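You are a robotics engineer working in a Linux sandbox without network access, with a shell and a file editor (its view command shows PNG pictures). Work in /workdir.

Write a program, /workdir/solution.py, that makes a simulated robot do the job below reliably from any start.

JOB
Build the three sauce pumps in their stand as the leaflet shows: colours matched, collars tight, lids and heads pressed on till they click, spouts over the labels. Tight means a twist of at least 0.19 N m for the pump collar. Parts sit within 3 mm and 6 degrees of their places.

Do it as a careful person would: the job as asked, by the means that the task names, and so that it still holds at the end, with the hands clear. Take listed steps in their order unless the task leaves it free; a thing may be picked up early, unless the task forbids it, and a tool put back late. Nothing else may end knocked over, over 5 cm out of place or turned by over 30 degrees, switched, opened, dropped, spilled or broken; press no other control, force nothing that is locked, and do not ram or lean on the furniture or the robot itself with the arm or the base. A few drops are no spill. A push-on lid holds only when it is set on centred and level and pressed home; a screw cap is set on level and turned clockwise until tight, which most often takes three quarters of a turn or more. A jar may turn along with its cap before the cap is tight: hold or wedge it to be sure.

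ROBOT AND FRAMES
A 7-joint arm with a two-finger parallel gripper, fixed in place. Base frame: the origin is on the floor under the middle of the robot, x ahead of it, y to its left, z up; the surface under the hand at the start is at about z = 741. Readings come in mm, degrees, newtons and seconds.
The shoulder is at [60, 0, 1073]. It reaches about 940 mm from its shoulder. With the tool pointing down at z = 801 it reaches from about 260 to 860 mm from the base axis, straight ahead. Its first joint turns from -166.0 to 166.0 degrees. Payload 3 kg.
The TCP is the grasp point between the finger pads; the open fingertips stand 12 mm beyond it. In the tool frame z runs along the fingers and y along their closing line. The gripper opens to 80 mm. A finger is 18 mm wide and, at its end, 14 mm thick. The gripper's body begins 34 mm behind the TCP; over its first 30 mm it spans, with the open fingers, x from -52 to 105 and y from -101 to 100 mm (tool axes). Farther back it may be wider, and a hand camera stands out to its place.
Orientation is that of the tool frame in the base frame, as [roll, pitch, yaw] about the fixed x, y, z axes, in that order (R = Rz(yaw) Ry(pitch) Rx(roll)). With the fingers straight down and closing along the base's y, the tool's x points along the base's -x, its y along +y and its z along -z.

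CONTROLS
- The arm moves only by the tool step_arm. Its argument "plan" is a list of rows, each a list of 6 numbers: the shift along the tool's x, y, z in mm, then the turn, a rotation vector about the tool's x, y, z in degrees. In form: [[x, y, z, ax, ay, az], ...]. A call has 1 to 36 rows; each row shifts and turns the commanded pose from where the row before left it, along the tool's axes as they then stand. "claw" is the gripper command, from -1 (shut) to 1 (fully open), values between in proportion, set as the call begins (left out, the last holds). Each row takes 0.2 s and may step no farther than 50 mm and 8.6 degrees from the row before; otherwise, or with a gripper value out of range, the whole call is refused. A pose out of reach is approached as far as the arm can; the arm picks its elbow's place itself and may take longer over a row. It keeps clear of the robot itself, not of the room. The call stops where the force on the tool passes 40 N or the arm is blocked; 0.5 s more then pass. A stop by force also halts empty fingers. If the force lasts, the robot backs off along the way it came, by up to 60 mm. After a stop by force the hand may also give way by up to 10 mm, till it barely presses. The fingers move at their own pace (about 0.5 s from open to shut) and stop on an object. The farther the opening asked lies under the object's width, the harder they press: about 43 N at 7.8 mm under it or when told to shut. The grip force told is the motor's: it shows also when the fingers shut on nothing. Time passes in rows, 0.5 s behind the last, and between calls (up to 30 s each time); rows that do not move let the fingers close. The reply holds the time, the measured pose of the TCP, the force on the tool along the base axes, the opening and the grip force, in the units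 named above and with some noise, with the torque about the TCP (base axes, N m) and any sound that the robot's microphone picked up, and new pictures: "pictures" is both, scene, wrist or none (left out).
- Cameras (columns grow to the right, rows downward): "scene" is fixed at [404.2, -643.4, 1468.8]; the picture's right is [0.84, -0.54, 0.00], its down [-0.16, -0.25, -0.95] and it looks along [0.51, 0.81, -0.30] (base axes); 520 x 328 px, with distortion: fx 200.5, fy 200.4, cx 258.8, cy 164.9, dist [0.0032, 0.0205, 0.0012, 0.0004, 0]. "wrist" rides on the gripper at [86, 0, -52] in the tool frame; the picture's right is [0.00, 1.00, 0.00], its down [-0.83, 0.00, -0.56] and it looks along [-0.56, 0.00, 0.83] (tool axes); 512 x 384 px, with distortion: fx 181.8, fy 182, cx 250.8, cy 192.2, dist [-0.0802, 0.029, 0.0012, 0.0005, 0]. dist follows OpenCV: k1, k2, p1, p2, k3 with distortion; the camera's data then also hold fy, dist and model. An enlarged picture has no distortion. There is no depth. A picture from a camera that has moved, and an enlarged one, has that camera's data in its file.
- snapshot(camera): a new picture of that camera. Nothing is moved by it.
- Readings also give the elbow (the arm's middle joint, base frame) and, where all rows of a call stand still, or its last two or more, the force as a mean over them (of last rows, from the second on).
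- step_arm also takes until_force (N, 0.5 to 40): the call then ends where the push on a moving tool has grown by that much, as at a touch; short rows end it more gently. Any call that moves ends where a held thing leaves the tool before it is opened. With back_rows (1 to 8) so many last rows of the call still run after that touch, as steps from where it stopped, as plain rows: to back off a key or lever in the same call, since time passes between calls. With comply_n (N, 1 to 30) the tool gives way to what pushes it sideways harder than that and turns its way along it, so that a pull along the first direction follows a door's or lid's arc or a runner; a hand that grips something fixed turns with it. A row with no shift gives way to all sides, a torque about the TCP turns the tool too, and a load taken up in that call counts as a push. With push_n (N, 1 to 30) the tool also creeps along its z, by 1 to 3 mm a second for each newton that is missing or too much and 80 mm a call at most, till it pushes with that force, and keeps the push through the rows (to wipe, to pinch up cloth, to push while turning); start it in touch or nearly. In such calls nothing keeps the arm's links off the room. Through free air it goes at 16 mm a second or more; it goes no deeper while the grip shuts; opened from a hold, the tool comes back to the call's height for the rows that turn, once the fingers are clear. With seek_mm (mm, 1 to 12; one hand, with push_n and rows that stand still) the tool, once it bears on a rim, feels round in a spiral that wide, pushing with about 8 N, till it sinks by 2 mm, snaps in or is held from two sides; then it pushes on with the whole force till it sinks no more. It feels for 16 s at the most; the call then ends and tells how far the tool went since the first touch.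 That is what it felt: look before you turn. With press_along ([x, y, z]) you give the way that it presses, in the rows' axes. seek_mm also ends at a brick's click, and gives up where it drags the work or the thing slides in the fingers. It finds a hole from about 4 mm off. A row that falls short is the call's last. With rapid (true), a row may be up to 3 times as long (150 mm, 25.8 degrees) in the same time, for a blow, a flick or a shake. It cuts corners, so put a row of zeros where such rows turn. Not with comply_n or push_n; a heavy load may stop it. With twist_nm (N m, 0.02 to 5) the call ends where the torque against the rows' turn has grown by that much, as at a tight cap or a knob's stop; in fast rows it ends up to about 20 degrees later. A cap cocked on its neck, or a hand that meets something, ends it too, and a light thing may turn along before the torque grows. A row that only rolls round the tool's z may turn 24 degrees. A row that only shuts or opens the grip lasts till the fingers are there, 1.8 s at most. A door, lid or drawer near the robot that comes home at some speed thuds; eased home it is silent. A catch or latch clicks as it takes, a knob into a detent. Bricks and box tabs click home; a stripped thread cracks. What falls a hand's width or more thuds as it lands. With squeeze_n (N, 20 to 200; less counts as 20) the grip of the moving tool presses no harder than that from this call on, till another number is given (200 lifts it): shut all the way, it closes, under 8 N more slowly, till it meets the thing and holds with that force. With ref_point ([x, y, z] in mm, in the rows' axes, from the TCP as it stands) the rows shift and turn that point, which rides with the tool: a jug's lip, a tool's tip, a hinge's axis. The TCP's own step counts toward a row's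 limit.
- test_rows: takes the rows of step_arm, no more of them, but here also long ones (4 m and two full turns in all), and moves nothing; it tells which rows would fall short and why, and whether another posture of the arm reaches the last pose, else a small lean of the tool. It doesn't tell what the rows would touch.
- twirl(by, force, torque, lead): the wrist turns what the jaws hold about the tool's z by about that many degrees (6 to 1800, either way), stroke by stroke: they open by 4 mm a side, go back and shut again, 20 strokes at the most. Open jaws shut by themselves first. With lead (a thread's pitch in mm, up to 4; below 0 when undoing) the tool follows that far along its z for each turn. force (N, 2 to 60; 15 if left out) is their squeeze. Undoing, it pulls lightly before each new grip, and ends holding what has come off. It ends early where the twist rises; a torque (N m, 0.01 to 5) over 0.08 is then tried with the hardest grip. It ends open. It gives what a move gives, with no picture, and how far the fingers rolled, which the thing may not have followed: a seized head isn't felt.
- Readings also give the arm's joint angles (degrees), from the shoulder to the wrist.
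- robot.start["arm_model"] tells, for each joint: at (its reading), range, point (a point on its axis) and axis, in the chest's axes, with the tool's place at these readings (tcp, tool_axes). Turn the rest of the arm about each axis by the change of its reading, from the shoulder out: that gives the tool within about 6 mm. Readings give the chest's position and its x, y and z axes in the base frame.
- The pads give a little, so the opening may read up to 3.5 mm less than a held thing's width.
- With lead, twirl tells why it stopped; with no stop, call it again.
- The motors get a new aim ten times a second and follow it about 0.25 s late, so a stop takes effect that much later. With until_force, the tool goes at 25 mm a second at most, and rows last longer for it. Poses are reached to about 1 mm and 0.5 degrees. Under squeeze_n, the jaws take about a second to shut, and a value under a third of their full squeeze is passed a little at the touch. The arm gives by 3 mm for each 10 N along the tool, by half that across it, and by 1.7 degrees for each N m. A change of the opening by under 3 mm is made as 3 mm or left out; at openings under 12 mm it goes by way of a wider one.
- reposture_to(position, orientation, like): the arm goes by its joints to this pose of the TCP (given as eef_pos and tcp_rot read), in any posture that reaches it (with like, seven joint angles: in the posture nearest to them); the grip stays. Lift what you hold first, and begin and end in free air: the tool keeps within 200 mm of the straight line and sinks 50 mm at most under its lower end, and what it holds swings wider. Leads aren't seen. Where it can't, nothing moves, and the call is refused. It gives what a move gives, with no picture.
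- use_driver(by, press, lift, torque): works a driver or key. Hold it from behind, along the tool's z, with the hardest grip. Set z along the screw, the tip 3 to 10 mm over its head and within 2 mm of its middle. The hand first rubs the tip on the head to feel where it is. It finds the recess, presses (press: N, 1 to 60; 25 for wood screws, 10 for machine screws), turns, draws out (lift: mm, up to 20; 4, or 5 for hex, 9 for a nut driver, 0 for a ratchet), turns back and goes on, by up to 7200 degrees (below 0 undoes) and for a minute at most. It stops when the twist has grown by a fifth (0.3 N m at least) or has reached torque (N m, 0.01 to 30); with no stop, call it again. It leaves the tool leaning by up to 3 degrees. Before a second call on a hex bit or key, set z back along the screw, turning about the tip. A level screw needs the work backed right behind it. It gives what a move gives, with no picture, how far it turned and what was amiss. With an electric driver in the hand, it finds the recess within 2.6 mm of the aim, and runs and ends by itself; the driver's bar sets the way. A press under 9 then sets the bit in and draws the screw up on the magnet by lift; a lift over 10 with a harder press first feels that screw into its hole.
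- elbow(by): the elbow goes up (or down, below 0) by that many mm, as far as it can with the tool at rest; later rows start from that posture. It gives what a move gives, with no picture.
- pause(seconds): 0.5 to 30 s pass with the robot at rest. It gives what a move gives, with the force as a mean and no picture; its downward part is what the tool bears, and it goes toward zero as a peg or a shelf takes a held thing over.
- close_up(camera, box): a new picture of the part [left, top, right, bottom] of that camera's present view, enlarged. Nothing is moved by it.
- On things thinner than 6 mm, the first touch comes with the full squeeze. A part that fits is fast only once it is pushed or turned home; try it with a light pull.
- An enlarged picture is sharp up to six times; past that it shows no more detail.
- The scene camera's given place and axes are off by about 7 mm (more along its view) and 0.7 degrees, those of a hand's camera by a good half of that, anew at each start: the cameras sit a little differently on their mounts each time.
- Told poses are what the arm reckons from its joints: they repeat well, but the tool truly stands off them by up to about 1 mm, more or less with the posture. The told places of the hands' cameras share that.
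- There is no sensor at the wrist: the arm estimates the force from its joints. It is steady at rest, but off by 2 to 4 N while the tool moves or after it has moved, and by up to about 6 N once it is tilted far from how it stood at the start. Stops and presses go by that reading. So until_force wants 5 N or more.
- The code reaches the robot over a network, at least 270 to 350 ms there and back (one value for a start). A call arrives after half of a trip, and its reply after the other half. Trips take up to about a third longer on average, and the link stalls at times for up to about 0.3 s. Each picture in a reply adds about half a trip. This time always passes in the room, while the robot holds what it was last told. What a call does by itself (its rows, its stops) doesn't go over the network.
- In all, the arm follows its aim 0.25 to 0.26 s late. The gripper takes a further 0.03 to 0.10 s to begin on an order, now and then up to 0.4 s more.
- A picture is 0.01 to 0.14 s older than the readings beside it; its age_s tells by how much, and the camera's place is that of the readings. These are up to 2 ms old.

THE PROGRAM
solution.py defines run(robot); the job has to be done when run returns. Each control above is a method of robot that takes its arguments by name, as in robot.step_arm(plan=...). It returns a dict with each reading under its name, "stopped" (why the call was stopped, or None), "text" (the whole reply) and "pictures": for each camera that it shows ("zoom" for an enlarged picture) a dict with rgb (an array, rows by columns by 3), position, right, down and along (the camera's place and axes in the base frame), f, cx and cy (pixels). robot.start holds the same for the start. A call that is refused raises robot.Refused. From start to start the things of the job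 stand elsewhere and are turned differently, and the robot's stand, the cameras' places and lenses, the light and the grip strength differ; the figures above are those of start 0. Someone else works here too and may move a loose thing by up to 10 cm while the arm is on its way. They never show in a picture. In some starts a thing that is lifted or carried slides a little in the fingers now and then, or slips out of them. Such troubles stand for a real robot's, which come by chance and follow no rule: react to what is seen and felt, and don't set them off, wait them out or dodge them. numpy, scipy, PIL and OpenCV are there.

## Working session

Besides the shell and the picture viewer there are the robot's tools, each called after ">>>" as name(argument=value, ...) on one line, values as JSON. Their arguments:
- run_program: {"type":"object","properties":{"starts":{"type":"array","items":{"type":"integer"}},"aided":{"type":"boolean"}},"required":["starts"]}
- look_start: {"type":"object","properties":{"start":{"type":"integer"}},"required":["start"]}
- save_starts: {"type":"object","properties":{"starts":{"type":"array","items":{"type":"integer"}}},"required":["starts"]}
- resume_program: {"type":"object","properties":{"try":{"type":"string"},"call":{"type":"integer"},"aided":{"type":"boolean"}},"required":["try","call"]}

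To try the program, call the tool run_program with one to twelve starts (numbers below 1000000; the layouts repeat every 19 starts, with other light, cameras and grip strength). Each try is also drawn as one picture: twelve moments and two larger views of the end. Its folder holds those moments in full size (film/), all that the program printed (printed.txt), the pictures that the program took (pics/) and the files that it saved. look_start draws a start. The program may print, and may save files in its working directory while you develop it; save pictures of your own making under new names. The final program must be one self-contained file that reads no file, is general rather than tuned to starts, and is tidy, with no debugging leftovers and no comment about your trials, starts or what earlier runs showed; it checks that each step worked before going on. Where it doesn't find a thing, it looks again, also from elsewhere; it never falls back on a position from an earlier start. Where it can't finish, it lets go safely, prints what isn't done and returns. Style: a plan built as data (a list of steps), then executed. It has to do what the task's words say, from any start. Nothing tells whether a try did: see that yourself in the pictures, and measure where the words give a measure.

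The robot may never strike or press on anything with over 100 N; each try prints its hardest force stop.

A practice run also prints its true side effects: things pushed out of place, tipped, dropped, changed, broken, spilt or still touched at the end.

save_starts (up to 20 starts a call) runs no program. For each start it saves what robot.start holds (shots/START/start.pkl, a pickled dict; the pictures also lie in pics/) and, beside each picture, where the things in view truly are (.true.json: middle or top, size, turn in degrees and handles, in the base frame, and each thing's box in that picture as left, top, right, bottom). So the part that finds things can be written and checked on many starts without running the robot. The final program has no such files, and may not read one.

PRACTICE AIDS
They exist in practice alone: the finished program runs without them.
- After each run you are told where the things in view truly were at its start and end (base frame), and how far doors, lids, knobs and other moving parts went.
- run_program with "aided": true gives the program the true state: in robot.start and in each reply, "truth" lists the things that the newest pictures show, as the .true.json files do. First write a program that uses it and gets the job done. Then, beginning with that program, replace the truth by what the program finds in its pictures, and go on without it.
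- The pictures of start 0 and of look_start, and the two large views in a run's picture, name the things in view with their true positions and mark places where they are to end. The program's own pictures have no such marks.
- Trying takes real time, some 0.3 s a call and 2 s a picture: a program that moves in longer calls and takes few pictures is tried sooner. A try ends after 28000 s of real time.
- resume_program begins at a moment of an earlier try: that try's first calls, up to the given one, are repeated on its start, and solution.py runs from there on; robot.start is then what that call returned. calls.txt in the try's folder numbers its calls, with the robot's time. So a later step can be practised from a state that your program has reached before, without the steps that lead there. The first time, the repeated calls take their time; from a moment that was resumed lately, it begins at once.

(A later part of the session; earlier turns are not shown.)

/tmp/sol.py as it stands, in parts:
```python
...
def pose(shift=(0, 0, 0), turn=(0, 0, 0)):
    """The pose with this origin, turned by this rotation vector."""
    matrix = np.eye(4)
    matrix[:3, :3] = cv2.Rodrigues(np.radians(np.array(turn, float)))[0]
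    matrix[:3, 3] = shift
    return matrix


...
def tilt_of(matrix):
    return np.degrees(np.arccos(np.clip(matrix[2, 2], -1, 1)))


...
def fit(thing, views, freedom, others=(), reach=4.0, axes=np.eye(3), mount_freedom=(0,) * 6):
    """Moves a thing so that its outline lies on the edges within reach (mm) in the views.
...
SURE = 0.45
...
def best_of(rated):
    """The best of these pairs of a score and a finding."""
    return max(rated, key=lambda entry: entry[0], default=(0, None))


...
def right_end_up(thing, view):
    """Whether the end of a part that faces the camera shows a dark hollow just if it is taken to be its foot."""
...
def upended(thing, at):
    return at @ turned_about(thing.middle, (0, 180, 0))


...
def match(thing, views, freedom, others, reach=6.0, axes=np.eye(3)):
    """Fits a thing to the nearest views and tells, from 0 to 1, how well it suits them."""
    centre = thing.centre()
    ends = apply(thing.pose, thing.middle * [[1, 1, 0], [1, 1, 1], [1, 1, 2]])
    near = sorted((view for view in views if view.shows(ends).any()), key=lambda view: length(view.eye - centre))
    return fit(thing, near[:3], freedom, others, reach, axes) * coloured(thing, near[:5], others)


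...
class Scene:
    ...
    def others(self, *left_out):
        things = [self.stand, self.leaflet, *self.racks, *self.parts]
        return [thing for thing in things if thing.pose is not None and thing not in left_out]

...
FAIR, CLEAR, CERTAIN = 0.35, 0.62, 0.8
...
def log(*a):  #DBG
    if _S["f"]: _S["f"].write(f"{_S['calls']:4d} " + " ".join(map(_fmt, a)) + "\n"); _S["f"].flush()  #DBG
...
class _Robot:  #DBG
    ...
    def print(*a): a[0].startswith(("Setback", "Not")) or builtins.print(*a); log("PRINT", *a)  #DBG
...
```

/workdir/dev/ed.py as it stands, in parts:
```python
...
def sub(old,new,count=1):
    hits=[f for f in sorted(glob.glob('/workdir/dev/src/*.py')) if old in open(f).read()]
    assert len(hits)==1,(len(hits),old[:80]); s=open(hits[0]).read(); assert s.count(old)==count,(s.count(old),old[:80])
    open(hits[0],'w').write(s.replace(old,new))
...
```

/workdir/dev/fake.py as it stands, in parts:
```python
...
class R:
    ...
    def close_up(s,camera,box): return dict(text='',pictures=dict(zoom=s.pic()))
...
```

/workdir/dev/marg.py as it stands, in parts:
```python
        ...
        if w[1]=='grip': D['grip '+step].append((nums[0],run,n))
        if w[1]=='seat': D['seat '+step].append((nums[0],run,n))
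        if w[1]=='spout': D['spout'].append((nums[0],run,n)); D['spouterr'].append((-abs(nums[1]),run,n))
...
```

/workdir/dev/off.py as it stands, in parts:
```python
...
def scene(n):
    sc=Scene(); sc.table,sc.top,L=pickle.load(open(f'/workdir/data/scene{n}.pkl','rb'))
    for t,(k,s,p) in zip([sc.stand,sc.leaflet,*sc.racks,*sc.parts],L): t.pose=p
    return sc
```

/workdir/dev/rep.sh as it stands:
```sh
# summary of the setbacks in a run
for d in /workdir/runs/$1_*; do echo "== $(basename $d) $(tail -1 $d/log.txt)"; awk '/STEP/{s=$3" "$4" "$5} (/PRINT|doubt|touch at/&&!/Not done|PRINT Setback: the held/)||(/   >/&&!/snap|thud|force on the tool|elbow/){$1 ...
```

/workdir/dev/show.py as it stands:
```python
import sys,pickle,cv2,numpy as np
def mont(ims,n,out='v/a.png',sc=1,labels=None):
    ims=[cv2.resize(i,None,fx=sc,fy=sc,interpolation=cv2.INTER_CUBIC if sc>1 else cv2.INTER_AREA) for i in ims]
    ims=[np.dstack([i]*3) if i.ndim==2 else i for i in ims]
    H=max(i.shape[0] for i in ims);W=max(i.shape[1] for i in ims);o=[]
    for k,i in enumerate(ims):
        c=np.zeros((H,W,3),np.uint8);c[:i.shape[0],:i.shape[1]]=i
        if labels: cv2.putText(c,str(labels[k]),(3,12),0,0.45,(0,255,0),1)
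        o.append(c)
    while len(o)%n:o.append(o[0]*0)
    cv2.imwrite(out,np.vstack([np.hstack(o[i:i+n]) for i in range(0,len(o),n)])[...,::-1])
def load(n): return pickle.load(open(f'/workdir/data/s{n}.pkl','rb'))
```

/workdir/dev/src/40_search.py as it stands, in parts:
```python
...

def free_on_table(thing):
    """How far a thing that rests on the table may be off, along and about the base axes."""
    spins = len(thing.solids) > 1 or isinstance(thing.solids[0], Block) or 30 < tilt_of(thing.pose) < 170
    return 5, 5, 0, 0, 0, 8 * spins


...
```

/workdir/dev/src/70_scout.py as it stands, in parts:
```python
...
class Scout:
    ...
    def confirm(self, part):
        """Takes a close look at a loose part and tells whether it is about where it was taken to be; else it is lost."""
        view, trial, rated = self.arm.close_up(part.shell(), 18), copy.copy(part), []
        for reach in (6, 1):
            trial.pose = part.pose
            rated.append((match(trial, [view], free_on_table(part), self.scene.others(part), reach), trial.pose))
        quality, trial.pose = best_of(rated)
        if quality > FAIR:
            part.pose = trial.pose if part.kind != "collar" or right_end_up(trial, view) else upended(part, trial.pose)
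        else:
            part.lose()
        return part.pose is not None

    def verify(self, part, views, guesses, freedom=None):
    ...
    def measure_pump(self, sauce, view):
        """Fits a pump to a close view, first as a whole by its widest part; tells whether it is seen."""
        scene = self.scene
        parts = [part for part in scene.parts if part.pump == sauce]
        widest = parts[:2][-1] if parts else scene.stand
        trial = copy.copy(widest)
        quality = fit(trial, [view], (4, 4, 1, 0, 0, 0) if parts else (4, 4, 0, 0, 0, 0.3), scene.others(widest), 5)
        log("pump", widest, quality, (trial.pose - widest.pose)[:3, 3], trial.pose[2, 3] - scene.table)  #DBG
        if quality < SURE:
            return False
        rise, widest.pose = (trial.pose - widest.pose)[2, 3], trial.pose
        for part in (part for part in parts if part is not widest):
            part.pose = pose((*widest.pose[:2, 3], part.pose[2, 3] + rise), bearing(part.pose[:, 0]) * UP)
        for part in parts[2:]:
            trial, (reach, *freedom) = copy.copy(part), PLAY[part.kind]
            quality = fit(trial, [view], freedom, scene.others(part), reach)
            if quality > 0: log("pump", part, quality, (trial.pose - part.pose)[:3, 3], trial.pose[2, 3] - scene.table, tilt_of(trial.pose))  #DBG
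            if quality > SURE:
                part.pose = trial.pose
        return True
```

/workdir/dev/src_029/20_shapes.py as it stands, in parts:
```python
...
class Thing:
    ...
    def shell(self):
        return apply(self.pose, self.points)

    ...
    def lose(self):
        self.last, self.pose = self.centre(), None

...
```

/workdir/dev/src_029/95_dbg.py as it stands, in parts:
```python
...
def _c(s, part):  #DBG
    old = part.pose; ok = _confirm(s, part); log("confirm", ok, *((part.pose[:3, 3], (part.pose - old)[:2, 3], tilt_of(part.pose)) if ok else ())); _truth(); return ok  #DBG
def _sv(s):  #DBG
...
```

```bash
cd /workdir/dev; cat > p.py <<'E'
from ed import *
sub('''def free_on_table(thing):''','''def best_fit(judge, thing, view, freedom, others):
    """The best quality and pose that a wide search and narrow ones give, as print or shadows may mislead either."""
    trial, rated = copy.copy(thing), []
    for reach in (6, 2, 1):
        trial.pose = thing.pose
        rated.append((judge(trial, [view], freedom, others, reach), trial.pose))
    return best_of(rated)


def free_on_table(thing):''')
sub('''        view, trial, rated = self.arm.close_up(part.shell(), 18), copy.copy(part), []
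        for reach in (6, 1):
            trial.pose = part.pose
            rated.append((match(trial, [view], free_on_table(part), self.scene.others(part), reach), trial.pose))
        quality, trial.pose = best_of(rated)
        if quality > FAIR:
            part.pose = trial.pose if part.kind != "collar" or right_end_up(trial, view) else upended(part, trial.pose)
        else:
            part.lose()
        return part.pose is not None
''','''        view = self.arm.close_up(part.shell(), 18)
        quality, part.pose = best_fit(match, part, view, free_on_table(part), self.scene.others(part))
        self.last = quality  #DBG
        if quality < FAIR:
            part.lose()
        elif part.kind == "collar" and not right_end_up(part, view):
            part.pose = upended(part, part.pose)
        return part.pose is not None
''')
sub('''        trial = copy.copy(widest)
        quality = fit(trial, [view], (4, 4, 1, 0, 0, 0) if parts else (4, 4, 0, 0, 0, 0.3), scene.others(widest), 5)
        log("pump", widest, quality, (trial.pose - widest.pose)[:3, 3], trial.pose[2, 3] - scene.table)  #DBG
        if quality < SURE:
            return False
        rise, widest.pose = (trial.pose - widest.pose)[2, 3], trial.pose
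''','''        freedom = (4, 4, 1, 0, 0, 0) if parts else (4, 4, 0, 0, 0, 0.3)
        quality, best = best_fit(fit, widest, view, freedom, scene.others(widest))
        log("pump", widest, quality, (best - widest.pose)[:3, 3], best[2, 3] - scene.table)  #DBG
        if quality < SURE:
            return False
        rise, widest.pose = (best - widest.pose)[2, 3], best
''')
sub('''log("confirm", ok, *((part.pose[:3, 3], (part.pose - old)[:2, 3], tilt_of(part.pose)) if ok else ()))''','''log("confirm", ok, *((part.pose[:3, 3], (part.pose - old)[:2, 3], tilt_of(part.pose)) if ok else ()), s.last)''')
E
python p.py; sh mk.sh; sed -i "s/        if w\[1\]=='seat'/        if w[1]=='confirm': D['conf '+step].append((nums[-1],run,n))\n        if w[1]=='seat'/" marg.py; for n in 3 5; do python fake.py $n | head -3; done; grep -n "def lose" -A6 src/20_shapes.py; rm -rf src_030; cp -r src src_030
```

```text
2108 solution.py
The three pumps are built.
1646 432
The three pumps are built.
1834 446
174:    def lose(self):
175-        self.last, self.pose = self.centre(), None
176-
177-    def edges(self, eye, spacing):
178-        points, tangents = [], []
179-        for solid in self.solids:
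180-            frame = self.pose @ solid.at
```

>>> run_program(starts=[121,122,123,124,125,126,127,128,129,130,131,132], aided=false)

```text
start 121: the program ran to its end; ended at 804 s after 480 calls; force stops 0; side effects: none; picture: runs/031_start121/film.png
truly, at the start (base frame, mm): sauce stand middle [576.0, 378.0, 771.0], turned -45.0 degrees; tomato jar middle [263.0, 538.0, 795.0], turned -126.0 degrees; pump barrel middle [329.0, 240.0, 804.0], turned -175.0 degrees; pump plunger middle [561.0, 92.0, 800.0], turned -43.0 degrees; mustard jar middle [283.0, 743.0, 795.0], turned -25.0 degrees; pump barrel middle [471.0, 681.0, 804.0], turned -21.0 degrees; pump plunger middle [605.0, 51.0, 800.0], turned -43.0 degrees; barbecue jar middle [388.0, 568.0, 795.0], turned -42.0 degrees; pump barrel middle [337.0, 363.0, 804.0], turned 96.0 degrees; pump plunger middle [649.0, 10.0, 800.0], turned -43.0 degrees; tomato jar lid middle [682.0, 114.0, 760.0], turned 52.0 degrees; pump collar middle [619.0, 486.0, 760.0], turned 118.0 degrees; tomato pump head middle [332.0, 474.0, 758.0], turned 116.0 degrees; mustard jar lid middle [881.0, 330.0, 760.0], turned -82.0 degrees; pump collar middle [413.0, 338.0, 760.0], turned 17.0 degrees; mustard pump head middle [430.0, 184.0, 758.0], turned -126.0 degrees
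truly, at the end (base frame, mm): sauce stand middle [577.0, 379.0, 771.0], turned -45.0 degrees; tomato jar middle [499.0, 458.0, 801.0], turned 21.0 degrees; pump barrel middle [329.0, 240.0, 804.0], turned -175.0 degrees; mustard jar middle [577.0, 378.0, 801.0], turned -96.0 degrees; pump plunger middle [605.0, 51.0, 800.0], turned -43.0 degrees; barbecue jar middle [656.0, 302.0, 801.0], turned 64.0 degrees; pump barrel middle [656.0, 302.0, 820.0], turned -128.0 degrees; pump plunger middle [499.0, 457.0, 866.0], turned 178.0 degrees; tomato jar lid middle [499.0, 458.0, 855.0], turned -101.0 degrees; pump collar middle [619.0, 486.0, 760.0], turned 118.0 degrees; tomato pump head middle [483.0, 441.0, 913.0], turned -44.0 degrees; mustard jar lid middle [881.0, 330.0, 760.0], turned -82.0 degrees; pump collar middle [656.0, 302.0, 868.0], turned 178.0 degrees; mustard pump head middle [430.0, 184.0, 758.0], turned -126.0 degrees; barbecue jar lid middle [656.0, 302.0, 855.0], turned -151.0 degrees; pump collar middle [499.0, 458.0, 868.0], turned -72.0 degrees

start 122: the program ran to its end; ended at 982 s after 605 calls; force stops 0; side effects: none; picture: runs/031_start122/film.png
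truly, at the start (base frame, mm): sauce stand middle [395.0, 496.0, 769.0], turned -39.0 degrees; tomato jar middle [35.0, 753.0, 793.0], turned 18.0 degrees; pump barrel middle [278.0, 406.0, 802.0], turned 178.0 degrees; pump plunger middle [438.0, 192.0, 798.0], turned -55.0 degrees; mustard jar middle [89.0, 621.0, 793.0], turned -39.0 degrees; pump barrel middle [378.0, 705.0, 802.0], turned -60.0 degrees; pump plunger middle [472.0, 142.0, 798.0], turned -55.0 degrees; barbecue jar middle [182.0, 676.0, 793.0], turned -52.0 degrees; pump barrel middle [267.0, 800.0, 802.0], turned -150.0 degrees; pump plunger middle [506.0, 93.0, 798.0], turned -55.0 degrees; tomato jar lid middle [568.0, 239.0, 758.0], turned -46.0 degrees; pump collar middle [485.0, 572.0, 758.0], turned 26.0 degrees; tomato pump head middle [196.0, 342.0, 757.0], turned 68.0 degrees; mustard jar lid middle [687.0, 423.0, 758.0], turned -22.0 degrees; pump collar middle [467.0, 310.0, 758.0], turned -33.0 degrees; mustard pump head middle [371.0, 278.0, 757.0], turned 150.0 degrees
truly, at the end (base frame, mm): sauce stand middle [396.0, 496.0, 769.0], turned -39.0 degrees; tomato jar middle [311.0, 567.0, 799.0], turned 71.0 degrees; mustard jar middle [396.0, 497.0, 799.0], turned 130.0 degrees; pump barrel middle [481.0, 429.0, 818.0], turned 89.0 degrees; pump plunger middle [395.0, 497.0, 864.0], turned 137.0 degrees; barbecue jar middle [481.0, 428.0, 799.0], turned 53.0 degrees; pump plunger middle [311.0, 568.0, 864.0], turned 91.0 degrees; tomato jar lid middle [311.0, 567.0, 853.0], turned 63.0 degrees; pump collar middle [396.0, 497.0, 866.0], turned 34.0 degrees; tomato pump head middle [296.0, 550.0, 912.0], turned -40.0 degrees; mustard jar lid middle [396.0, 497.0, 853.0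], turned 160.0 degrees; pump collar middle [481.0, 428.0, 866.0], turned 107.0 degrees; mustard pump head middle [380.0, 479.0, 912.0], turned -40.0 degrees; barbecue jar lid middle [481.0, 428.0, 853.0], turned -120.0 degrees; pump collar middle [311.0, 567.0, 866.0], turned -113.0 degrees; barbecue pump head middle [466.0, 411.0, 912.0], turned -40.0 degrees
The three pumps are built.

start 123: the program ran to its end; ended at 1048 s after 615 calls; force stops 0; side effects: none; picture: runs/031_start123/film.png
truly, at the start (base frame, mm): sauce stand middle [546.0, 441.0, 761.0], turned -51.0 degrees; tomato jar middle [499.0, 683.0, 785.0], turned 36.0 degrees; pump barrel middle [188.0, 473.0, 794.0], turned -106.0 degrees; pump plunger middle [471.0, 216.0, 790.0], turned -50.0 degrees; mustard jar middle [314.0, 718.0, 785.0], turned 101.0 degrees; pump barrel middle [163.0, 675.0, 794.0], turned 157.0 degrees; pump plunger middle [509.0, 170.0, 790.0], turned -50.0 degrees; barbecue jar middle [608.0, 553.0, 785.0], turned -49.0 degrees; pump barrel middle [313.0, 544.0, 794.0], turned -9.0 degrees; pump plunger middle [548.0, 124.0, 790.0], turned -50.0 degrees; tomato jar lid middle [628.0, 172.0, 750.0], turned -141.0 degrees; pump collar middle [665.0, 459.0, 750.0], turned 155.0 degrees; tomato pump head middle [317.0, 309.0, 748.0], turned -149.0 degrees; mustard jar lid middle [738.0, 287.0, 750.0], turned 97.0 degrees; pump collar middle [352.0, 372.0, 750.0], turned -25.0 degrees; mustard pump head middle [409.0, 271.0, 748.0], turned -42.0 degrees
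truly, at the end (base frame, mm): sauce stand middle [547.0, 441.0, 761.0], turned -51.0 degrees; tomato jar middle [479.0, 528.0, 791.0], turned -144.0 degrees; pump plunger middle [614.0, 357.0, 856.0], turned 33.0 degrees; mustard jar middle [547.0, 443.0, 791.0], turned -76.0 degrees; pump plunger middle [548.0, 443.0, 856.0], turned 164.0 degrees; barbecue jar middle [614.0, 356.0, 791.0], turned 33.0 degrees; pump barrel middle [614.0, 357.0, 810.0], turned 45.0 degrees; pump plunger middle [478.0, 528.0, 856.0], turned 157.0 degrees; tomato jar lid middle [479.0, 528.0, 845.0], turned 24.0 degrees; pump collar middle [614.0, 356.0, 858.0], turned 91.0 degrees; tomato pump head middle [460.0, 514.0, 903.0], turned -52.0 degrees; mustard jar lid middle [547.0, 443.0, 845.0], turned -159.0 degrees; pump collar middle [547.0, 443.0, 858.0], turned 162.0 degrees; mustard pump head middle [529.0, 429.0, 903.0], turned -53.0 degrees; barbecue jar lid middle [614.0, 356.0, 845.0], turned 140.0 degrees; pump collar middle [479.0, 528.0, 858.0], turned 147.0 degrees
The three pumps are built.

start 124: the program ran to its end; ended at 996 s after 615 calls; force stops 0; side effects: none; picture: runs/031_start124/film.png
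truly, at the start (base frame, mm): sauce stand middle [583.0, 286.0, 756.0], turned -88.0 degrees; tomato jar middle [549.0, 767.0, 780.0], turned 117.0 degrees; pump barrel middle [436.0, 408.0, 789.0], turned -142.0 degrees; pump plunger middle [335.0, 90.0, 785.0], turned -78.0 degrees; mustard jar middle [452.0, 523.0, 780.0], turned 19.0 degrees; pump barrel middle [289.0, 480.0, 789.0], turned 179.0 degrees; pump plunger middle [347.0, 31.0, 785.0], turned -78.0 degrees; barbecue jar middle [697.0, 540.0, 780.0], turned 130.0 degrees; pump barrel middle [349.0, 690.0, 789.0], turned -3.0 degrees; pump plunger middle [359.0, -27.0, 785.0], turned -78.0 degrees; tomato jar lid middle [376.0, -137.0, 745.0], turned -49.0 degrees; pump collar middle [453.0, 237.0, 745.0], turned 17.0 degrees; tomato pump head middle [348.0, 286.0, 744.0], turned -80.0 degrees; mustard jar lid middle [506.0, -50.0, 745.0], turned 76.0 degrees; pump collar middle [472.0, 332.0, 745.0], turned 59.0 degrees; mustard pump head middle [462.0, 163.0, 744.0], turned -98.0 degrees
truly, at the end (base frame, mm): sauce stand middle [583.0, 287.0, 756.0], turned -88.0 degrees; tomato jar middle [580.0, 398.0, 786.0], turned -31.0 degrees; pump plunger middle [583.0, 286.0, 851.0], turned 67.0 degrees; mustard jar middle [583.0, 286.0, 786.0], turned 177.0 degrees; pump plunger middle [588.0, 178.0, 851.0], turned 108.0 degrees; barbecue jar middle [588.0, 178.0, 786.0], turned -105.0 degrees; pump plunger middle [581.0, 397.0, 851.0], turned 149.0 degrees; tomato jar lid middle [580.0, 398.0, 840.0], turned 176.0 degrees; pump collar middle [588.0, 178.0, 853.0], turned -154.0 degrees; tomato pump head middle [557.0, 396.0, 898.0], turned -88.0 degrees; mustard jar lid middle [583.0, 286.0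, 840.0], turned -82.0 degrees; pump collar middle [580.0, 398.0, 853.0], turned -124.0 degrees; mustard pump head middle [559.0, 285.0, 899.0], turned -88.0 degrees; barbecue jar lid middle [588.0, 178.0, 840.0], turned -76.0 degrees; pump collar middle [583.0, 286.0, 853.0], turned -59.0 degrees; barbecue pump head middle [565.0, 177.0, 898.0], turned -89.0 degrees
The three pumps are built.

start 125: the program ran to its end; ended at 1000 s after 611 calls; force stops 0; side effects: none; picture: runs/031_start125/film.png
truly, at the start (base frame, mm): sauce stand middle [486.0, 496.0, 763.0], turned -41.0 degrees; tomato jar middle [206.0, 834.0, 787.0], turned -25.0 degrees; pump barrel middle [124.0, 660.0, 796.0], turned 71.0 degrees; pump plunger middle [456.0, 259.0, 792.0], turned -36.0 degrees; mustard jar middle [18.0, 666.0, 787.0], turned -128.0 degrees; pump barrel middle [204.0, 610.0, 796.0], turned 126.0 degrees; pump plunger middle [504.0, 224.0, 792.0], turned -36.0 degrees; barbecue jar middle [276.0, 662.0, 787.0], turned -145.0 degrees; pump barrel middle [346.0, 727.0, 796.0], turned 0.0 degrees; pump plunger middle [553.0, 189.0, 792.0], turned -36.0 degrees; tomato jar lid middle [658.0, 237.0, 752.0], turned -40.0 degrees; pump collar middle [281.0, 523.0, 752.0], turned 46.0 degrees; tomato pump head middle [461.0, 370.0, 750.0], turned -131.0 degrees; mustard jar lid middle [745.0, 378.0, 752.0], turned -66.0 degrees; pump collar middle [341.0, 416.0, 752.0], turned 126.0 degrees; mustard pump head middle [340.0, 311.0, 750.0], turned -91.0 degrees
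truly, at the end (base frame, mm): sauce stand middle [487.0, 497.0, 763.0], turned -41.0 degrees; tomato jar middle [406.0, 570.0, 793.0], turned 176.0 degrees; pump plunger middle [570.0, 422.0, 858.0], turned 137.0 degrees; mustard jar middle [487.0, 498.0, 793.0], turned -37.0 degrees; pump plunger middle [487.0, 498.0, 858.0], turned 136.0 degrees; barbecue jar middle [570.0, 422.0, 793.0], turned 4.0 degrees; pump plunger middle [405.0, 570.0, 858.0], turned 169.0 degrees; tomato jar lid middle [406.0, 570.0, 847.0], turned 174.0 degrees; pump collar middle [406.0, 570.0, 860.0], turned -149.0 degrees; tomato pump head middle [390.0, 553.0, 905.0], turned -41.0 degrees; mustard jar lid middle [487.0, 498.0, 847.0], turned 130.0 degrees; pump collar middle [570.0, 422.0, 860.0], turned -107.0 degrees; mustard pump head middle [471.0, 481.0, 905.0], turned -42.0 degrees; barbecue jar lid middle [570.0, 422.0, 847.0], turned -66.0 degrees; pump collar middle [487.0, 498.0, 860.0], turned -11.0 degrees; barbecue pump head middle [555.0, 404.0, 905.0], turned -41.0 degrees
The three pumps are built.

start 126: the program ran to its end; ended at 973 s after 580 calls; force stops 1, the hardest at 40 N; side effects: none; picture: runs/031_start126/film.png
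truly, at the start (base frame, mm): sauce stand middle [517.0, 463.0, 757.0], turned -36.0 degrees; tomato jar middle [119.0, 647.0, 781.0], turned -18.0 degrees; pump barrel middle [295.0, 686.0, 790.0], turned -114.0 degrees; pump plunger middle [553.0, 225.0, 786.0], turned -37.0 degrees; mustard jar middle [255.0, 599.0, 781.0], turned -37.0 degrees; pump barrel middle [96.0, 465.0, 790.0], turned -165.0 degrees; pump plunger middle [601.0, 188.0, 786.0], turned -37.0 degrees; barbecue jar middle [472.0, 672.0, 781.0], turned -47.0 degrees; pump barrel middle [344.0, 757.0, 790.0], turned 18.0 degrees; pump plunger middle [649.0, 152.0, 786.0], turned -37.0 degrees; tomato jar lid middle [692.0, 266.0, 746.0], turned -177.0 degrees; pump collar middle [460.0, 342.0, 746.0], turned -138.0 degrees; tomato pump head middle [356.0, 394.0, 745.0], turned 33.0 degrees; mustard jar lid middle [813.0, 344.0, 746.0], turned 114.0 degrees; pump collar middle [304.0, 491.0, 746.0], turned 59.0 degrees; mustard pump head middle [625.0, 549.0, 745.0], turned 86.0 degrees
truly, at the end (base frame, mm): sauce stand middle [518.0, 464.0, 757.0], turned -36.0 degrees; tomato jar middle [428.0, 530.0, 787.0], turned 147.0 degrees; pump barrel middle [607.0, 399.0, 806.0], turned 27.0 degrees; pump plunger middle [607.0, 400.0, 852.0], turned 140.0 degrees; mustard jar middle [518.0, 465.0, 787.0], turned 66.0 degrees; pump plunger middle [518.0, 466.0, 852.0], turned 145.0 degrees; barbecue jar middle [607.0, 399.0, 787.0], turned 107.0 degrees; pump plunger middle [428.0, 530.0, 852.0], turned 177.0 degrees; tomato jar lid middle [428.0, 530.0, 841.0], turned -27.0 degrees; pump collar middle [607.0, 399.0, 854.0], turned 8.0 degrees; tomato pump head middle [414.0, 512.0, 900.0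], turned -36.0 degrees; mustard jar lid middle [518.0, 465.0, 841.0], turned -54.0 degrees; pump collar middle [428.0, 530.0, 854.0], turned -156.0 degrees; mustard pump head middle [504.0, 447.0, 899.0], turned -37.0 degrees; barbecue jar lid middle [607.0, 399.0, 841.0], turned -50.0 degrees; pump collar middle [518.0, 465.0, 854.0], turned 46.0 degrees
The three pumps are built.

start 127: the program ran to its end; ended at 953 s after 584 calls; force stops 0; side effects: none; picture: runs/031_start127/film.png
truly, at the start (base frame, mm): sauce stand middle [516.0, 563.0, 773.0], turned 125.0 degrees; tomato jar middle [106.0, 733.0, 797.0], turned -39.0 degrees; pump barrel middle [295.0, 580.0, 807.0], turned 66.0 degrees; pump plunger middle [482.0, 219.0, 802.0], turned -50.0 degrees; mustard jar middle [224.0, 648.0, 797.0], turned -54.0 degrees; pump barrel middle [343.0, 543.0, 807.0], turned -12.0 degrees; pump plunger middle [521.0, 173.0, 802.0], turned -50.0 degrees; barbecue jar middle [346.0, 766.0, 797.0], turned -107.0 degrees; pump barrel middle [87.0, 519.0, 807.0], turned 173.0 degrees; pump plunger middle [560.0, 128.0, 802.0], turned -50.0 degrees; tomato jar lid middle [650.0, 84.0, 762.0], turned 132.0 degrees; pump collar middle [386.0, 314.0, 762.0], turned 68.0 degrees; tomato pump head middle [505.0, 342.0, 761.0], turned 39.0 degrees; mustard jar lid middle [697.0, 357.0, 762.0], turned 87.0 degrees; pump collar middle [384.0, 458.0, 762.0], turned 161.0 degrees; mustard pump head middle [773.0, 181.0, 761.0], turned -6.0 degrees
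truly, at the end (base frame, mm): sauce stand middle [516.0, 563.0, 773.0], turned 125.0 degrees; tomato jar middle [580.0, 475.0, 803.0], turned 102.0 degrees; pump plunger middle [453.0, 654.0, 868.0], turned 161.0 degrees; mustard jar middle [516.0, 565.0, 803.0], turned 109.0 degrees; pump barrel middle [453.0, 654.0, 822.0], turned 157.0 degrees; pump plunger middle [515.0, 565.0, 868.0], turned 175.0 degrees; barbecue jar middle [453.0, 655.0, 803.0], turned 116.0 degrees; pump plunger middle [580.0, 475.0, 868.0], turned 154.0 degrees; tomato jar lid middle [580.0, 475.0, 857.0], turned -12.0 degrees; pump collar middle [580.0, 475.0, 870.0], turned -108.0 degrees; tomato pump head middle [598.0, 489.0, 916.0], turned 126.0 degrees; mustard jar lid middle [516.0, 565.0, 857.0], turned -36.0 degrees; pump collar middle [453.0, 655.0, 870.0], turned -30.0 degrees; mustard pump head middle [534.0, 579.0, 916.0], turned 125.0 degrees; barbecue jar lid middle [453.0, 655.0, 857.0], turned -177.0 degrees; pump collar middle [516.0, 565.0, 870.0], turned 161.0 degrees
The three pumps are built.

start 128: the program ran to its end; ended at 966 s after 586 calls; force stops 0; side effects: none; picture: runs/031_start128/film.png
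truly, at the start (base frame, mm): sauce stand middle [493.0, 441.0, 761.0], turned -42.0 degrees; tomato jar middle [162.0, 752.0, 785.0], turned -99.0 degrees; pump barrel middle [122.0, 608.0, 794.0], turned -58.0 degrees; pump plunger middle [509.0, 194.0, 790.0], turned -39.0 degrees; mustard jar middle [48.0, 666.0, 785.0], turned 87.0 degrees; pump barrel middle [135.0, 415.0, 794.0], turned -1.0 degrees; pump plunger middle [556.0, 156.0, 790.0], turned -39.0 degrees; barbecue jar middle [296.0, 628.0, 785.0], turned 33.0 degrees; pump barrel middle [422.0, 724.0, 794.0], turned 159.0 degrees; pump plunger middle [603.0, 119.0, 790.0], turned -39.0 degrees; tomato jar lid middle [718.0, 11.0, 750.0], turned -128.0 degrees; pump collar middle [609.0, 533.0, 750.0], turned 42.0 degrees; tomato pump head middle [375.0, 384.0, 748.0], turned -80.0 degrees; mustard jar lid middle [715.0, 270.0, 750.0], turned -143.0 degrees; pump collar middle [544.0, 592.0, 750.0], turned 156.0 degrees; mustard pump head middle [536.0, 84.0, 748.0], turned 50.0 degrees
truly, at the end (base frame, mm): sauce stand middle [494.0, 441.0, 761.0], turned -42.0 degrees; tomato jar middle [412.0, 516.0, 791.0], turned 39.0 degrees; pump plunger middle [576.0, 369.0, 856.0], turned 128.0 degrees; mustard jar middle [494.0, 443.0, 791.0], turned 167.0 degrees; pump plunger middle [494.0, 443.0, 856.0], turned 132.0 degrees; barbecue jar middle [576.0, 369.0, 791.0], turned 148.0 degrees; pump plunger middle [412.0, 516.0, 856.0], turned 157.0 degrees; tomato jar lid middle [412.0, 516.0, 845.0], turned 85.0 degrees; pump collar middle [494.0, 443.0, 858.0], turned 78.0 degrees; tomato pump head middle [397.0, 498.0, 903.0], turned -41.0 degrees; mustard jar lid middle [494.0, 443.0, 845.0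], turned 56.0 degrees; pump collar middle [412.0, 516.0, 858.0], turned -155.0 degrees; mustard pump head middle [479.0, 425.0, 903.0], turned -41.0 degrees; barbecue jar lid middle [576.0, 369.0, 845.0], turned 93.0 degrees; pump collar middle [576.0, 369.0, 858.0], turned 96.0 degrees; barbecue pump head middle [560.0, 352.0, 903.0], turned -43.0 degrees
The three pumps are built.

start 129: the program ran to its end; ended at 986 s after 601 calls; force stops 0; side effects: none; picture: runs/031_start129/film.png
truly, at the start (base frame, mm): sauce stand middle [532.0, 488.0, 764.0], turned -48.0 degrees; tomato jar middle [396.0, 844.0, 788.0], turned 63.0 degrees; pump barrel middle [309.0, 549.0, 797.0], turned 46.0 degrees; pump plunger middle [465.0, 196.0, 793.0], turned -35.0 degrees; mustard jar middle [270.0, 699.0, 788.0], turned -76.0 degrees; pump barrel middle [126.0, 723.0, 797.0], turned 115.0 degrees; pump plunger middle [515.0, 161.0, 793.0], turned -35.0 degrees; barbecue jar middle [569.0, 628.0, 788.0], turned 145.0 degrees; pump barrel middle [298.0, 611.0, 797.0], turned 132.0 degrees; pump plunger middle [564.0, 127.0, 793.0], turned -35.0 degrees; tomato jar lid middle [665.0, 173.0, 753.0], turned -37.0 degrees; pump collar middle [406.0, 464.0, 753.0], turned -71.0 degrees; tomato pump head middle [317.0, 352.0, 752.0], turned -140.0 degrees; mustard jar lid middle [692.0, 318.0, 753.0], turned 129.0 degrees; pump collar middle [470.0, 326.0, 753.0], turned -87.0 degrees; mustard pump head middle [589.0, 259.0, 752.0], turned -129.0 degrees
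truly, at the end (base frame, mm): sauce stand middle [532.0, 488.0, 764.0], turned -48.0 degrees; tomato jar middle [459.0, 572.0, 794.0], turned -71.0 degrees; pump barrel middle [607.0, 408.0, 813.0], turned -168.0 degrees; pump plunger middle [607.0, 407.0, 859.0], turned 130.0 degrees; mustard jar middle [533.0, 489.0, 794.0], turned 52.0 degrees; pump plunger middle [533.0, 490.0, 859.0], turned 150.0 degrees; barbecue jar middle [607.0, 408.0, 794.0], turned -25.0 degrees; pump plunger middle [459.0, 572.0, 859.0], turned -168.0 degrees; tomato jar lid middle [459.0, 572.0, 848.0], turned -156.0 degrees; pump collar middle [459.0, 572.0, 861.0], turned 111.0 degrees; tomato pump head middle [442.0, 556.0, 906.0], turned -48.0 degrees; mustard jar lid middle [533.0, 489.0, 848.0], turned -147.0 degrees; pump collar middle [607.0, 408.0, 861.0], turned 50.0 degrees; mustard pump head middle [515.0, 474.0, 906.0], turned -48.0 degrees; barbecue jar lid middle [607.0, 408.0, 848.0], turned -108.0 degrees; pump collar middle [533.0, 489.0, 861.0], turned -163.0 degrees
The three pumps are built.

start 130: the program ran to its end; ended at 951 s after 572 calls; force stops 0; side effects: none; picture: runs/031_start130/film.png
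truly, at the start (base frame, mm): sauce stand middle [479.0, 500.0, 754.0], turned -50.0 degrees; tomato jar middle [238.0, 849.0, 778.0], turned -60.0 degrees; pump barrel middle [347.0, 751.0, 787.0], turned -152.0 degrees; pump plunger middle [436.0, 180.0, 783.0], turned -30.0 degrees; mustard jar middle [22.0, 713.0, 778.0], turned -23.0 degrees; pump barrel middle [231.0, 412.0, 787.0], turned -179.0 degrees; pump plunger middle [488.0, 150.0, 783.0], turned -30.0 degrees; barbecue jar middle [263.0, 697.0, 778.0], turned -150.0 degrees; pump barrel middle [137.0, 755.0, 787.0], turned -89.0 degrees; pump plunger middle [540.0, 120.0, 783.0], turned -30.0 degrees; tomato jar lid middle [607.0, 231.0, 743.0], turned -50.0 degrees; pump collar middle [604.0, 554.0, 743.0], turned 27.0 degrees; tomato pump head middle [280.0, 366.0, 742.0], turned -51.0 degrees; mustard jar lid middle [711.0, 340.0, 743.0], turned -38.0 degrees; pump collar middle [551.0, 628.0, 743.0], turned -18.0 degrees; mustard pump head middle [341.0, 319.0, 742.0], turned -169.0 degrees
truly, at the end (base frame, mm): sauce stand middle [480.0, 500.0, 754.0], turned -50.0 degrees; tomato jar middle [409.0, 585.0, 784.0], turned 110.0 degrees; pump plunger middle [551.0, 419.0, 849.0], turned 135.0 degrees; mustard jar middle [480.0, 502.0, 784.0], turned 128.0 degrees; pump plunger middle [480.0, 502.0, 849.0], turned -162.0 degrees; barbecue jar middle [552.0, 418.0, 784.0], turned -27.0 degrees; pump plunger middle [410.0, 586.0, 849.0], turned -168.0 degrees; tomato jar lid middle [409.0, 585.0, 838.0], turned 166.0 degrees; pump collar middle [480.0, 502.0, 851.0], turned 80.0 degrees; tomato pump head middle [392.0, 571.0, 897.0], turned -50.0 degrees; mustard jar lid middle [480.0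, 502.0, 838.0], turned 170.0 degrees; pump collar middle [409.0, 585.0, 851.0], turned 30.0 degrees; mustard pump head middle [462.0, 487.0, 896.0], turned -50.0 degrees; barbecue jar lid middle [552.0, 418.0, 838.0], turned -82.0 degrees; pump collar middle [552.0, 418.0, 851.0], turned -72.0 degrees; barbecue pump head middle [534.0, 403.0, 897.0], turned -50.0 degrees
The three pumps are built.

start 131: the program ran to its end; ended at 969 s after 597 calls; force stops 0; side effects: none; picture: runs/031_start131/film.png
truly, at the start (base frame, mm): sauce stand middle [356.0, 464.0, 755.0], turned -40.0 degrees; tomato jar middle [15.0, 659.0, 779.0], turned 32.0 degrees; pump barrel middle [133.0, 529.0, 788.0], turned 43.0 degrees; pump plunger middle [373.0, 178.0, 784.0], turned -39.0 degrees; mustard jar middle [143.0, 636.0, 779.0], turned -41.0 degrees; pump barrel middle [171.0, 355.0, 788.0], turned 114.0 degrees; pump plunger middle [420.0, 140.0, 784.0], turned -39.0 degrees; barbecue jar middle [226.0, 730.0, 779.0], turned 161.0 degrees; pump barrel middle [426.0, 262.0, 788.0], turned 150.0 degrees; pump plunger middle [466.0, 103.0, 784.0], turned -39.0 degrees; tomato jar lid middle [536.0, 213.0, 744.0], turned -36.0 degrees; pump collar middle [237.0, 266.0, 744.0], turned 23.0 degrees; tomato pump head middle [245.0, 403.0, 743.0], turned 135.0 degrees; mustard jar lid middle [694.0, 426.0, 744.0], turned 74.0 degrees; pump collar middle [523.0, 325.0, 744.0], turned -133.0 degrees; mustard pump head middle [287.0, 155.0, 743.0], turned 36.0 degrees
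truly, at the end (base frame, mm): sauce stand middle [357.0, 465.0, 755.0], turned -40.0 degrees; tomato jar middle [272.0, 537.0, 785.0], turned 180.0 degrees; mustard jar middle [357.0, 466.0, 785.0], turned 148.0 degrees; pump plunger middle [357.0, 467.0, 850.0], turned -174.0 degrees; barbecue jar middle [440.0, 396.0, 785.0], turned -87.0 degrees; tomato jar lid middle [272.0, 537.0, 839.0], turned -173.0 degrees; pump collar middle [272.0, 537.0, 852.0], turned -153.0 degrees; tomato pump head middle [257.0, 519.0, 898.0], turned -40.0 degrees; mustard jar lid middle [357.0, 466.0, 839.0], turned -98.0 degrees; pump collar middle [357.0, 466.0, 852.0], turned -2.0 degrees; mustard pump head middle [249.0, 157.0, 743.0], turned -47.0 degrees; barbecue jar lid middle [440.0, 396.0, 839.0], turned 143.0 degrees; pump collar middle [440.0, 396.0, 852.0], turned -104.0 degrees; barbecue pump head middle [425.0, 378.0, 897.0], turned -41.0 degrees; plunger drying block middle [420.0, 140.0, 747.0], turned -39.0 degrees

start 132: the program ran to its end; ended at 1011 s after 621 calls; force stops 0; side effects: none; picture: runs/031_start132/film.png
truly, at the start (base frame, mm): sauce stand middle [672.0, 104.0, 755.0], turned -80.0 degrees; tomato jar middle [733.0, 522.0, 779.0], turned -50.0 degrees; pump barrel middle [452.0, 501.0, 788.0], turned 146.0 degrees; pump plunger middle [484.0, -52.0, 784.0], turned -80.0 degrees; mustard jar middle [583.0, 337.0, 779.0], turned 166.0 degrees; pump barrel middle [574.0, 483.0, 788.0], turned -120.0 degrees; pump plunger middle [495.0, -111.0, 784.0], turned -80.0 degrees; barbecue jar middle [773.0, 342.0, 779.0], turned -97.0 degrees; pump barrel middle [388.0, 508.0, 788.0], turned 119.0 degrees; pump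 plunger middle [506.0, -170.0, 784.0], turned -80.0 degrees; tomato jar lid middle [642.0, -265.0, 744.0], turned -160.0 degrees; pump collar middle [463.0, 189.0, 744.0], turned -104.0 degrees; tomato pump head middle [817.0, 111.0, 743.0], turned -13.0 degrees; mustard jar lid middle [845.0, -75.0, 744.0], turned 107.0 degrees; pump collar middle [668.0, -153.0, 744.0], turned -53.0 degrees; mustard pump head middle [463.0, 50.0, 743.0], turned 126.0 degrees
truly, at the end (base frame, mm): sauce stand middle [673.0, 104.0, 755.0], turned -80.0 degrees; tomato jar middle [654.0, 211.0, 785.0], turned 165.0 degrees; pump plunger middle [693.0, -3.0, 850.0], turned 95.0 degrees; mustard jar middle [674.0, 105.0, 785.0], turned -94.0 degrees; pump plunger middle [674.0, 105.0, 850.0], turned 84.0 degrees; barbecue jar middle [693.0, -3.0, 785.0], turned 14.0 degrees; pump barrel middle [693.0, -3.0, 804.0], turned -118.0 degrees; pump plunger middle [654.0, 211.0, 850.0], turned 144.0 degrees; tomato jar lid middle [654.0, 211.0, 839.0], turned 54.0 degrees; pump collar middle [674.0, 105.0, 852.0], turned 20.0 degrees; tomato pump head middle [631.0, 207.0, 897.0], turned -80.0 degrees; mustard jar lid middle [674.0, 105.0, 839.0], turned -61.0 degrees; pump collar middle [693.0, -3.0, 852.0], turned 149.0 degrees; mustard pump head middle [651.0, 101.0, 897.0], turned -80.0 degrees; barbecue jar lid middle [693.0, -3.0, 839.0], turned -152.0 degrees; pump collar middle [654.0, 211.0, 852.0], turned -118.0 degrees
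The three pumps are built.
```

```bash
cd /workdir/dev; sh rep.sh 031 150 9 | grep -v "pumps are built\|END real" ; python marg.py 031 | awk '{split($5,a,"@"); if (a[1]<0.66 || $1=="twist") print}'
```

```text
      1   [install tomato jar] doubt tomato jar [263.7 537.8 747.5] [235.2 584.2 747.5] 0.99
     12   [install mustard lid] PRINT Setback: there is no room to grip the mustard lid
      1   [install tomato head] PRINT Setback: the tomato head has tipped
      1   [tighten collar mustard] PRINT Setback: the mustard pump is not where it was
      1   [install mustard head] > step_arm ['out of reach, approached as far as the arm can: row 1 (row 1: joint 4 at its end (1 is at the shoulder); short']
      1   [install mustard head] PRINT Setback: the arm fell short of its aim
      1   [install mustard head] > step_arm ["out of reach, approached as far as the arm can: row 1 (row 1: the arm would meet the robot's body; short by 4."]
      1   [install mustard head] > step_arm ['out of reach, approached as far as the arm can: row 1 (row 1: joint 4 at its end (1 is at the shoulder); short']
      1   [install mustard head] PRINT Setback: the arm fell short of its aim
      1   [install mustard head] > step_arm ["out of reach, approached as far as the arm can: row 1 (row 1: the arm would meet the robot's body; short by 5."]
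      1   [install mustard head] > step_arm ['out of reach, approached as far as the arm can: row 1 (row 1: joint 4 at its end (1 is at the shoulder); short']
      1   [install mustard head] PRINT Setback: the arm fell short of its aim
      1   [install mustard head] > step_arm ["out of reach, approached as far as the arm can: row 1 (row 1: the arm would meet the robot's body; short by 5."]
pump tigh:collar       n=143 med=0.95  0.41@128:384 0.76@126:367 0.77@126:380 0.79@125:384
spouterr               n= 34 med=-0.45  -4.43@132:610 -2.99@123:604 -1.70@123:600 -1.19@122:604
twist                  n= 37 med=0.36  0.26@123:510 0.27@122:339 0.27@132:360 0.29@122:446
```

```bash
cd /workdir/dev; cat off.py | cut -c1-220; ls ../shots | wc -l; ls data
```

```text
import sys,glob,pickle,json
sys.path.insert(0,'/workdir/dev')
from show import mont,load
src=''.join(open(f).read() for f in sorted(glob.glob('/workdir/dev/src/*.py')))
open('/tmp/sol.py','w').write(src); sys.path.insert(0,'/tmp')
from sol import *
import sol
np.set_printoptions(precision=2,suppress=True,linewidth=170)
def tool(p):
    T=np.eye(4);T[:3,:3]=p['R'];T[:3,3]=p['p'];return T
def views(P,mount,gap=80):
    out=[]; L=Lens(); L.mount=mount
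    for p in P:
        v=View(p,tool(p),p.get('gap',gap),L); v.tag=p['tag']; v.truth=p.get('truth'); out.append(v)
    return out
def truths(P):
    out=[]
    for p in P:
        for t in p.get('truth') or []:
            if not any(o['name']==t['name'] and np.linalg.norm(np.subtract(o['centre'],t['centre']))<8 for o in out): out.append(t)
    return out
def thing_of(t):
    w=t['name'].split(); kind=w[-1]; sauce=w[0] if w[0] in SAUCES else None
    T=pose((*t['centre'][:2],t['foot_top_z'][0]),(0,0,t['yaw']))
    if kind=='head': T=T@pose((0,23,0))
    return Thing(kind,sauce,T)
def draw(v,things,others=(),sc=1,col=(0,255,0)):
    im=cv2.resize(v.rgb,None,fx=sc,fy=sc,interpolation=cv2.INTER_CUBIC)
    for t in things:
        pts,px,n=v.outline(t,[o for o in [*things,*others] if o is not t],4)
        for u in px: cv2.circle(im,tuple(np.round(((u+.5)*sc-.5)*16).astype(int).tolist()),12,col,-1,cv2.LINE_AA,4)
    return im
def scene(n):
    sc=Scene(); sc.table,sc.top,L=pickle.load(open(f'/workdir/data/scene{n}.pkl','rb'))
    for t,(k,s,p) in zip([sc.stand,sc.leaflet,*sc.racks,*sc.parts],L): t.pose=p
    return sc
65ls: cannot access 'data': No such file or directory
```

```bash
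cd /workdir/dev; cat > stands.py <<'E'
import glob,json,collections,pickle,numpy as np
def stands():
    out={}
    for d in glob.glob('/workdir/shots/*'):
        n=int(d.split('/')[-1]); T=[]
        for f in glob.glob(d+'/pics/*.true.json'):
            j=json.load(open(f)); T+=j if isinstance(j,list) else j.get('things',[])
        out[n]=T
    return out
if __name__=='__main__':
    S=stands(); G=collections.defaultdict(lambda:collections.defaultdict(list))
    for n in sorted(S):
        s=[t for t in S[n] if t['name']=='sauce stand']
        if not s: G[n%19]['?'].append(str(n)); continue
        c=s[0]['centre']; G[n%19][f"({c[0]:.0f},{c[1]:.0f},{s[0]['yaw']:.0f})"].append(f"{n}:{c[2]:.0f}")
    for k in sorted(G): print(k,'  '.join(a+' '+','.join(b) for a,b in G[k].items()))
E
python stands.py
```

```text
0 (507,514,-50) 0:764,19:766
1 (541,507,-63) 1:759,2015:773
2 (503,525,-53) 2:761
3 (659,140,80) 3:768,307:765,1029:761  (443,631,125) 1010:754
4 (340,483,-44) 4:768
5 (514,469,-52) 5:764,100:757
6 (384,508,-48) 6:773,25:771,1013:755  (383,508,-48) 44:762
7 (506,376,-45) 7:762
8 (395,496,-39) 8:772,1015:764  (473,432,-39) 3010:763
9 (546,441,-51) 9:763,900001:760
10 (583,286,-88) 10:772,29:764,48:760,67:766,86:768,105:772,124:756,143:764,200:769,900002:767
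11 (486,496,-41) 11:770,999:769,900003:765
12 (517,463,-36) 12:773,1000:770,900004:758
13 (516,563,125) 13:757,1001:763,20001:760,123456:762,900005:772
14 (493,441,-42) 14:755,900006:760
15 (532,488,-48) 15:764,34:763,53:762,72:768,91:772,110:755,1003:773,2010:765,900007:764
16 (479,500,-50) 16:756,10010:768,900008:767
17 (203,593,-40) 17:761,777:757,900009:769
18 (672,104,-80) 18:761,512:754,5015:770,654321:761,900010:764
```

>>> save_starts(starts=[121,131,200,201,202,203,204,205,206,207,208,209,210,211,212,213,214,215,216,217])

```text
shots/121: start.pkl, pics/000_scene.true.json, pics/000_wrist.true.json
shots/131: start.pkl, pics/000_scene.true.json, pics/000_wrist.true.json
shots/200: start.pkl, pics/000_scene.true.json, pics/000_wrist.true.json
shots/201: start.pkl, pics/000_scene.true.json, pics/000_wrist.true.json
shots/202: start.pkl, pics/000_scene.true.json, pics/000_wrist.true.json
shots/203: start.pkl, pics/000_scene.true.json, pics/000_wrist.true.json
shots/204: start.pkl, pics/000_scene.true.json, pics/000_wrist.true.json
shots/205: start.pkl, pics/000_scene.true.json, pics/000_wrist.true.json
shots/206: start.pkl, pics/000_scene.true.json, pics/000_wrist.true.json
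shots/207: start.pkl, pics/000_scene.true.json, pics/000_wrist.true.json
shots/208: start.pkl, pics/000_scene.true.json, pics/000_wrist.true.json
shots/209: start.pkl, pics/000_scene.true.json, pics/000_wrist.true.json
shots/210: start.pkl, pics/000_scene.true.json, pics/000_wrist.true.json
shots/211: start.pkl, pics/000_scene.true.json, pics/000_wrist.true.json
shots/212: start.pkl, pics/000_scene.true.json, pics/000_wrist.true.json
shots/213: start.pkl, pics/000_scene.true.json, pics/000_wrist.true.json
shots/214: start.pkl, pics/000_scene.true.json, pics/000_wrist.true.json
shots/215: start.pkl, pics/000_scene.true.json, pics/000_wrist.true.json
shots/216: start.pkl, pics/000_scene.true.json, pics/000_wrist.true.json
shots/217: start.pkl, pics/000_scene.true.json, pics/000_wrist.true.json
```

>>> save_starts(starts=[218,219,220,221,222,223,224,225,226,227,228,229,230,231,232,233,234,235,236,237])

```text
shots/218: start.pkl, pics/000_scene.true.json, pics/000_wrist.true.json
shots/219: start.pkl, pics/000_scene.true.json, pics/000_wrist.true.json
shots/220: start.pkl, pics/000_scene.true.json, pics/000_wrist.true.json
shots/221: start.pkl, pics/000_scene.true.json, pics/000_wrist.true.json
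shots/222: start.pkl, pics/000_scene.true.json, pics/000_wrist.true.json
shots/223: start.pkl, pics/000_scene.true.json, pics/000_wrist.true.json
shots/224: start.pkl, pics/000_scene.true.json, pics/000_wrist.true.json
shots/225: start.pkl, pics/000_scene.true.json, pics/000_wrist.true.json
shots/226: start.pkl, pics/000_scene.true.json, pics/000_wrist.true.json
shots/227: start.pkl, pics/000_scene.true.json, pics/000_wrist.true.json
shots/228: start.pkl, pics/000_scene.true.json, pics/000_wrist.true.json
shots/229: start.pkl, pics/000_scene.true.json, pics/000_wrist.true.json
shots/230: start.pkl, pics/000_scene.true.json, pics/000_wrist.true.json
shots/231: start.pkl, pics/000_scene.true.json, pics/000_wrist.true.json
shots/232: start.pkl, pics/000_scene.true.json, pics/000_wrist.true.json
shots/233: start.pkl, pics/000_scene.true.json, pics/000_wrist.true.json
shots/234: start.pkl, pics/000_scene.true.json, pics/000_wrist.true.json
shots/235: start.pkl, pics/000_scene.true.json, pics/000_wrist.true.json
shots/236: start.pkl, pics/000_scene.true.json, pics/000_wrist.true.json
shots/237: start.pkl, pics/000_scene.true.json, pics/000_wrist.true.json
```

>>> save_starts(starts=[238,239,240,241,242,243,244,245,246,247,248,249,250,251,252,253,254,255,256,257])

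```text
shots/238: start.pkl, pics/000_scene.true.json, pics/000_wrist.true.json
shots/239: start.pkl, pics/000_scene.true.json, pics/000_wrist.true.json
shots/240: start.pkl, pics/000_scene.true.json, pics/000_wrist.true.json
shots/241: start.pkl, pics/000_scene.true.json, pics/000_wrist.true.json
shots/242: start.pkl, pics/000_scene.true.json, pics/000_wrist.true.json
shots/243: start.pkl, pics/000_scene.true.json, pics/000_wrist.true.json
shots/244: start.pkl, pics/000_scene.true.json, pics/000_wrist.true.json
shots/245: start.pkl, pics/000_scene.true.json, pics/000_wrist.true.json
shots/246: start.pkl, pics/000_scene.true.json, pics/000_wrist.true.json
shots/247: start.pkl, pics/000_scene.true.json, pics/000_wrist.true.json
shots/248: start.pkl, pics/000_scene.true.json, pics/000_wrist.true.json
shots/249: start.pkl, pics/000_scene.true.json, pics/000_wrist.true.json
shots/250: start.pkl, pics/000_scene.true.json, pics/000_wrist.true.json
shots/251: start.pkl, pics/000_scene.true.json, pics/000_wrist.true.json
shots/252: start.pkl, pics/000_scene.true.json, pics/000_wrist.true.json
shots/253: start.pkl, pics/000_scene.true.json, pics/000_wrist.true.json
shots/254: start.pkl, pics/000_scene.true.json, pics/000_wrist.true.json
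shots/255: start.pkl, pics/000_scene.true.json, pics/000_wrist.true.json
shots/256: start.pkl, pics/000_scene.true.json, pics/000_wrist.true.json
shots/257: start.pkl, pics/000_scene.true.json, pics/000_wrist.true.json
```

>>> save_starts(starts=[258,259,260,261,262,263,264,265,266,267,268,269,270,271,272,273,274,275,276,277])

```text
shots/258: start.pkl, pics/000_scene.true.json, pics/000_wrist.true.json
shots/259: start.pkl, pics/000_scene.true.json, pics/000_wrist.true.json
shots/260: start.pkl, pics/000_scene.true.json, pics/000_wrist.true.json
shots/261: start.pkl, pics/000_scene.true.json, pics/000_wrist.true.json
shots/262: start.pkl, pics/000_scene.true.json, pics/000_wrist.true.json
shots/263: start.pkl, pics/000_scene.true.json, pics/000_wrist.true.json
shots/264: start.pkl, pics/000_scene.true.json, pics/000_wrist.true.json
shots/265: start.pkl, pics/000_scene.true.json, pics/000_wrist.true.json
shots/266: start.pkl, pics/000_scene.true.json, pics/000_wrist.true.json
shots/267: start.pkl, pics/000_scene.true.json, pics/000_wrist.true.json
shots/268: start.pkl, pics/000_scene.true.json, pics/000_wrist.true.json
shots/269: start.pkl, pics/000_scene.true.json, pics/000_wrist.true.json
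shots/270: start.pkl, pics/000_scene.true.json, pics/000_wrist.true.json
shots/271: start.pkl, pics/000_scene.true.json, pics/000_wrist.true.json
shots/272: start.pkl, pics/000_scene.true.json, pics/000_wrist.true.json
shots/273: start.pkl, pics/000_scene.true.json, pics/000_wrist.true.json
shots/274: start.pkl, pics/000_scene.true.json, pics/000_wrist.true.json
shots/275: start.pkl, pics/000_scene.true.json, pics/000_wrist.true.json
shots/276: start.pkl, pics/000_scene.true.json, pics/000_wrist.true.json
shots/277: start.pkl, pics/000_scene.true.json, pics/000_wrist.true.json
```

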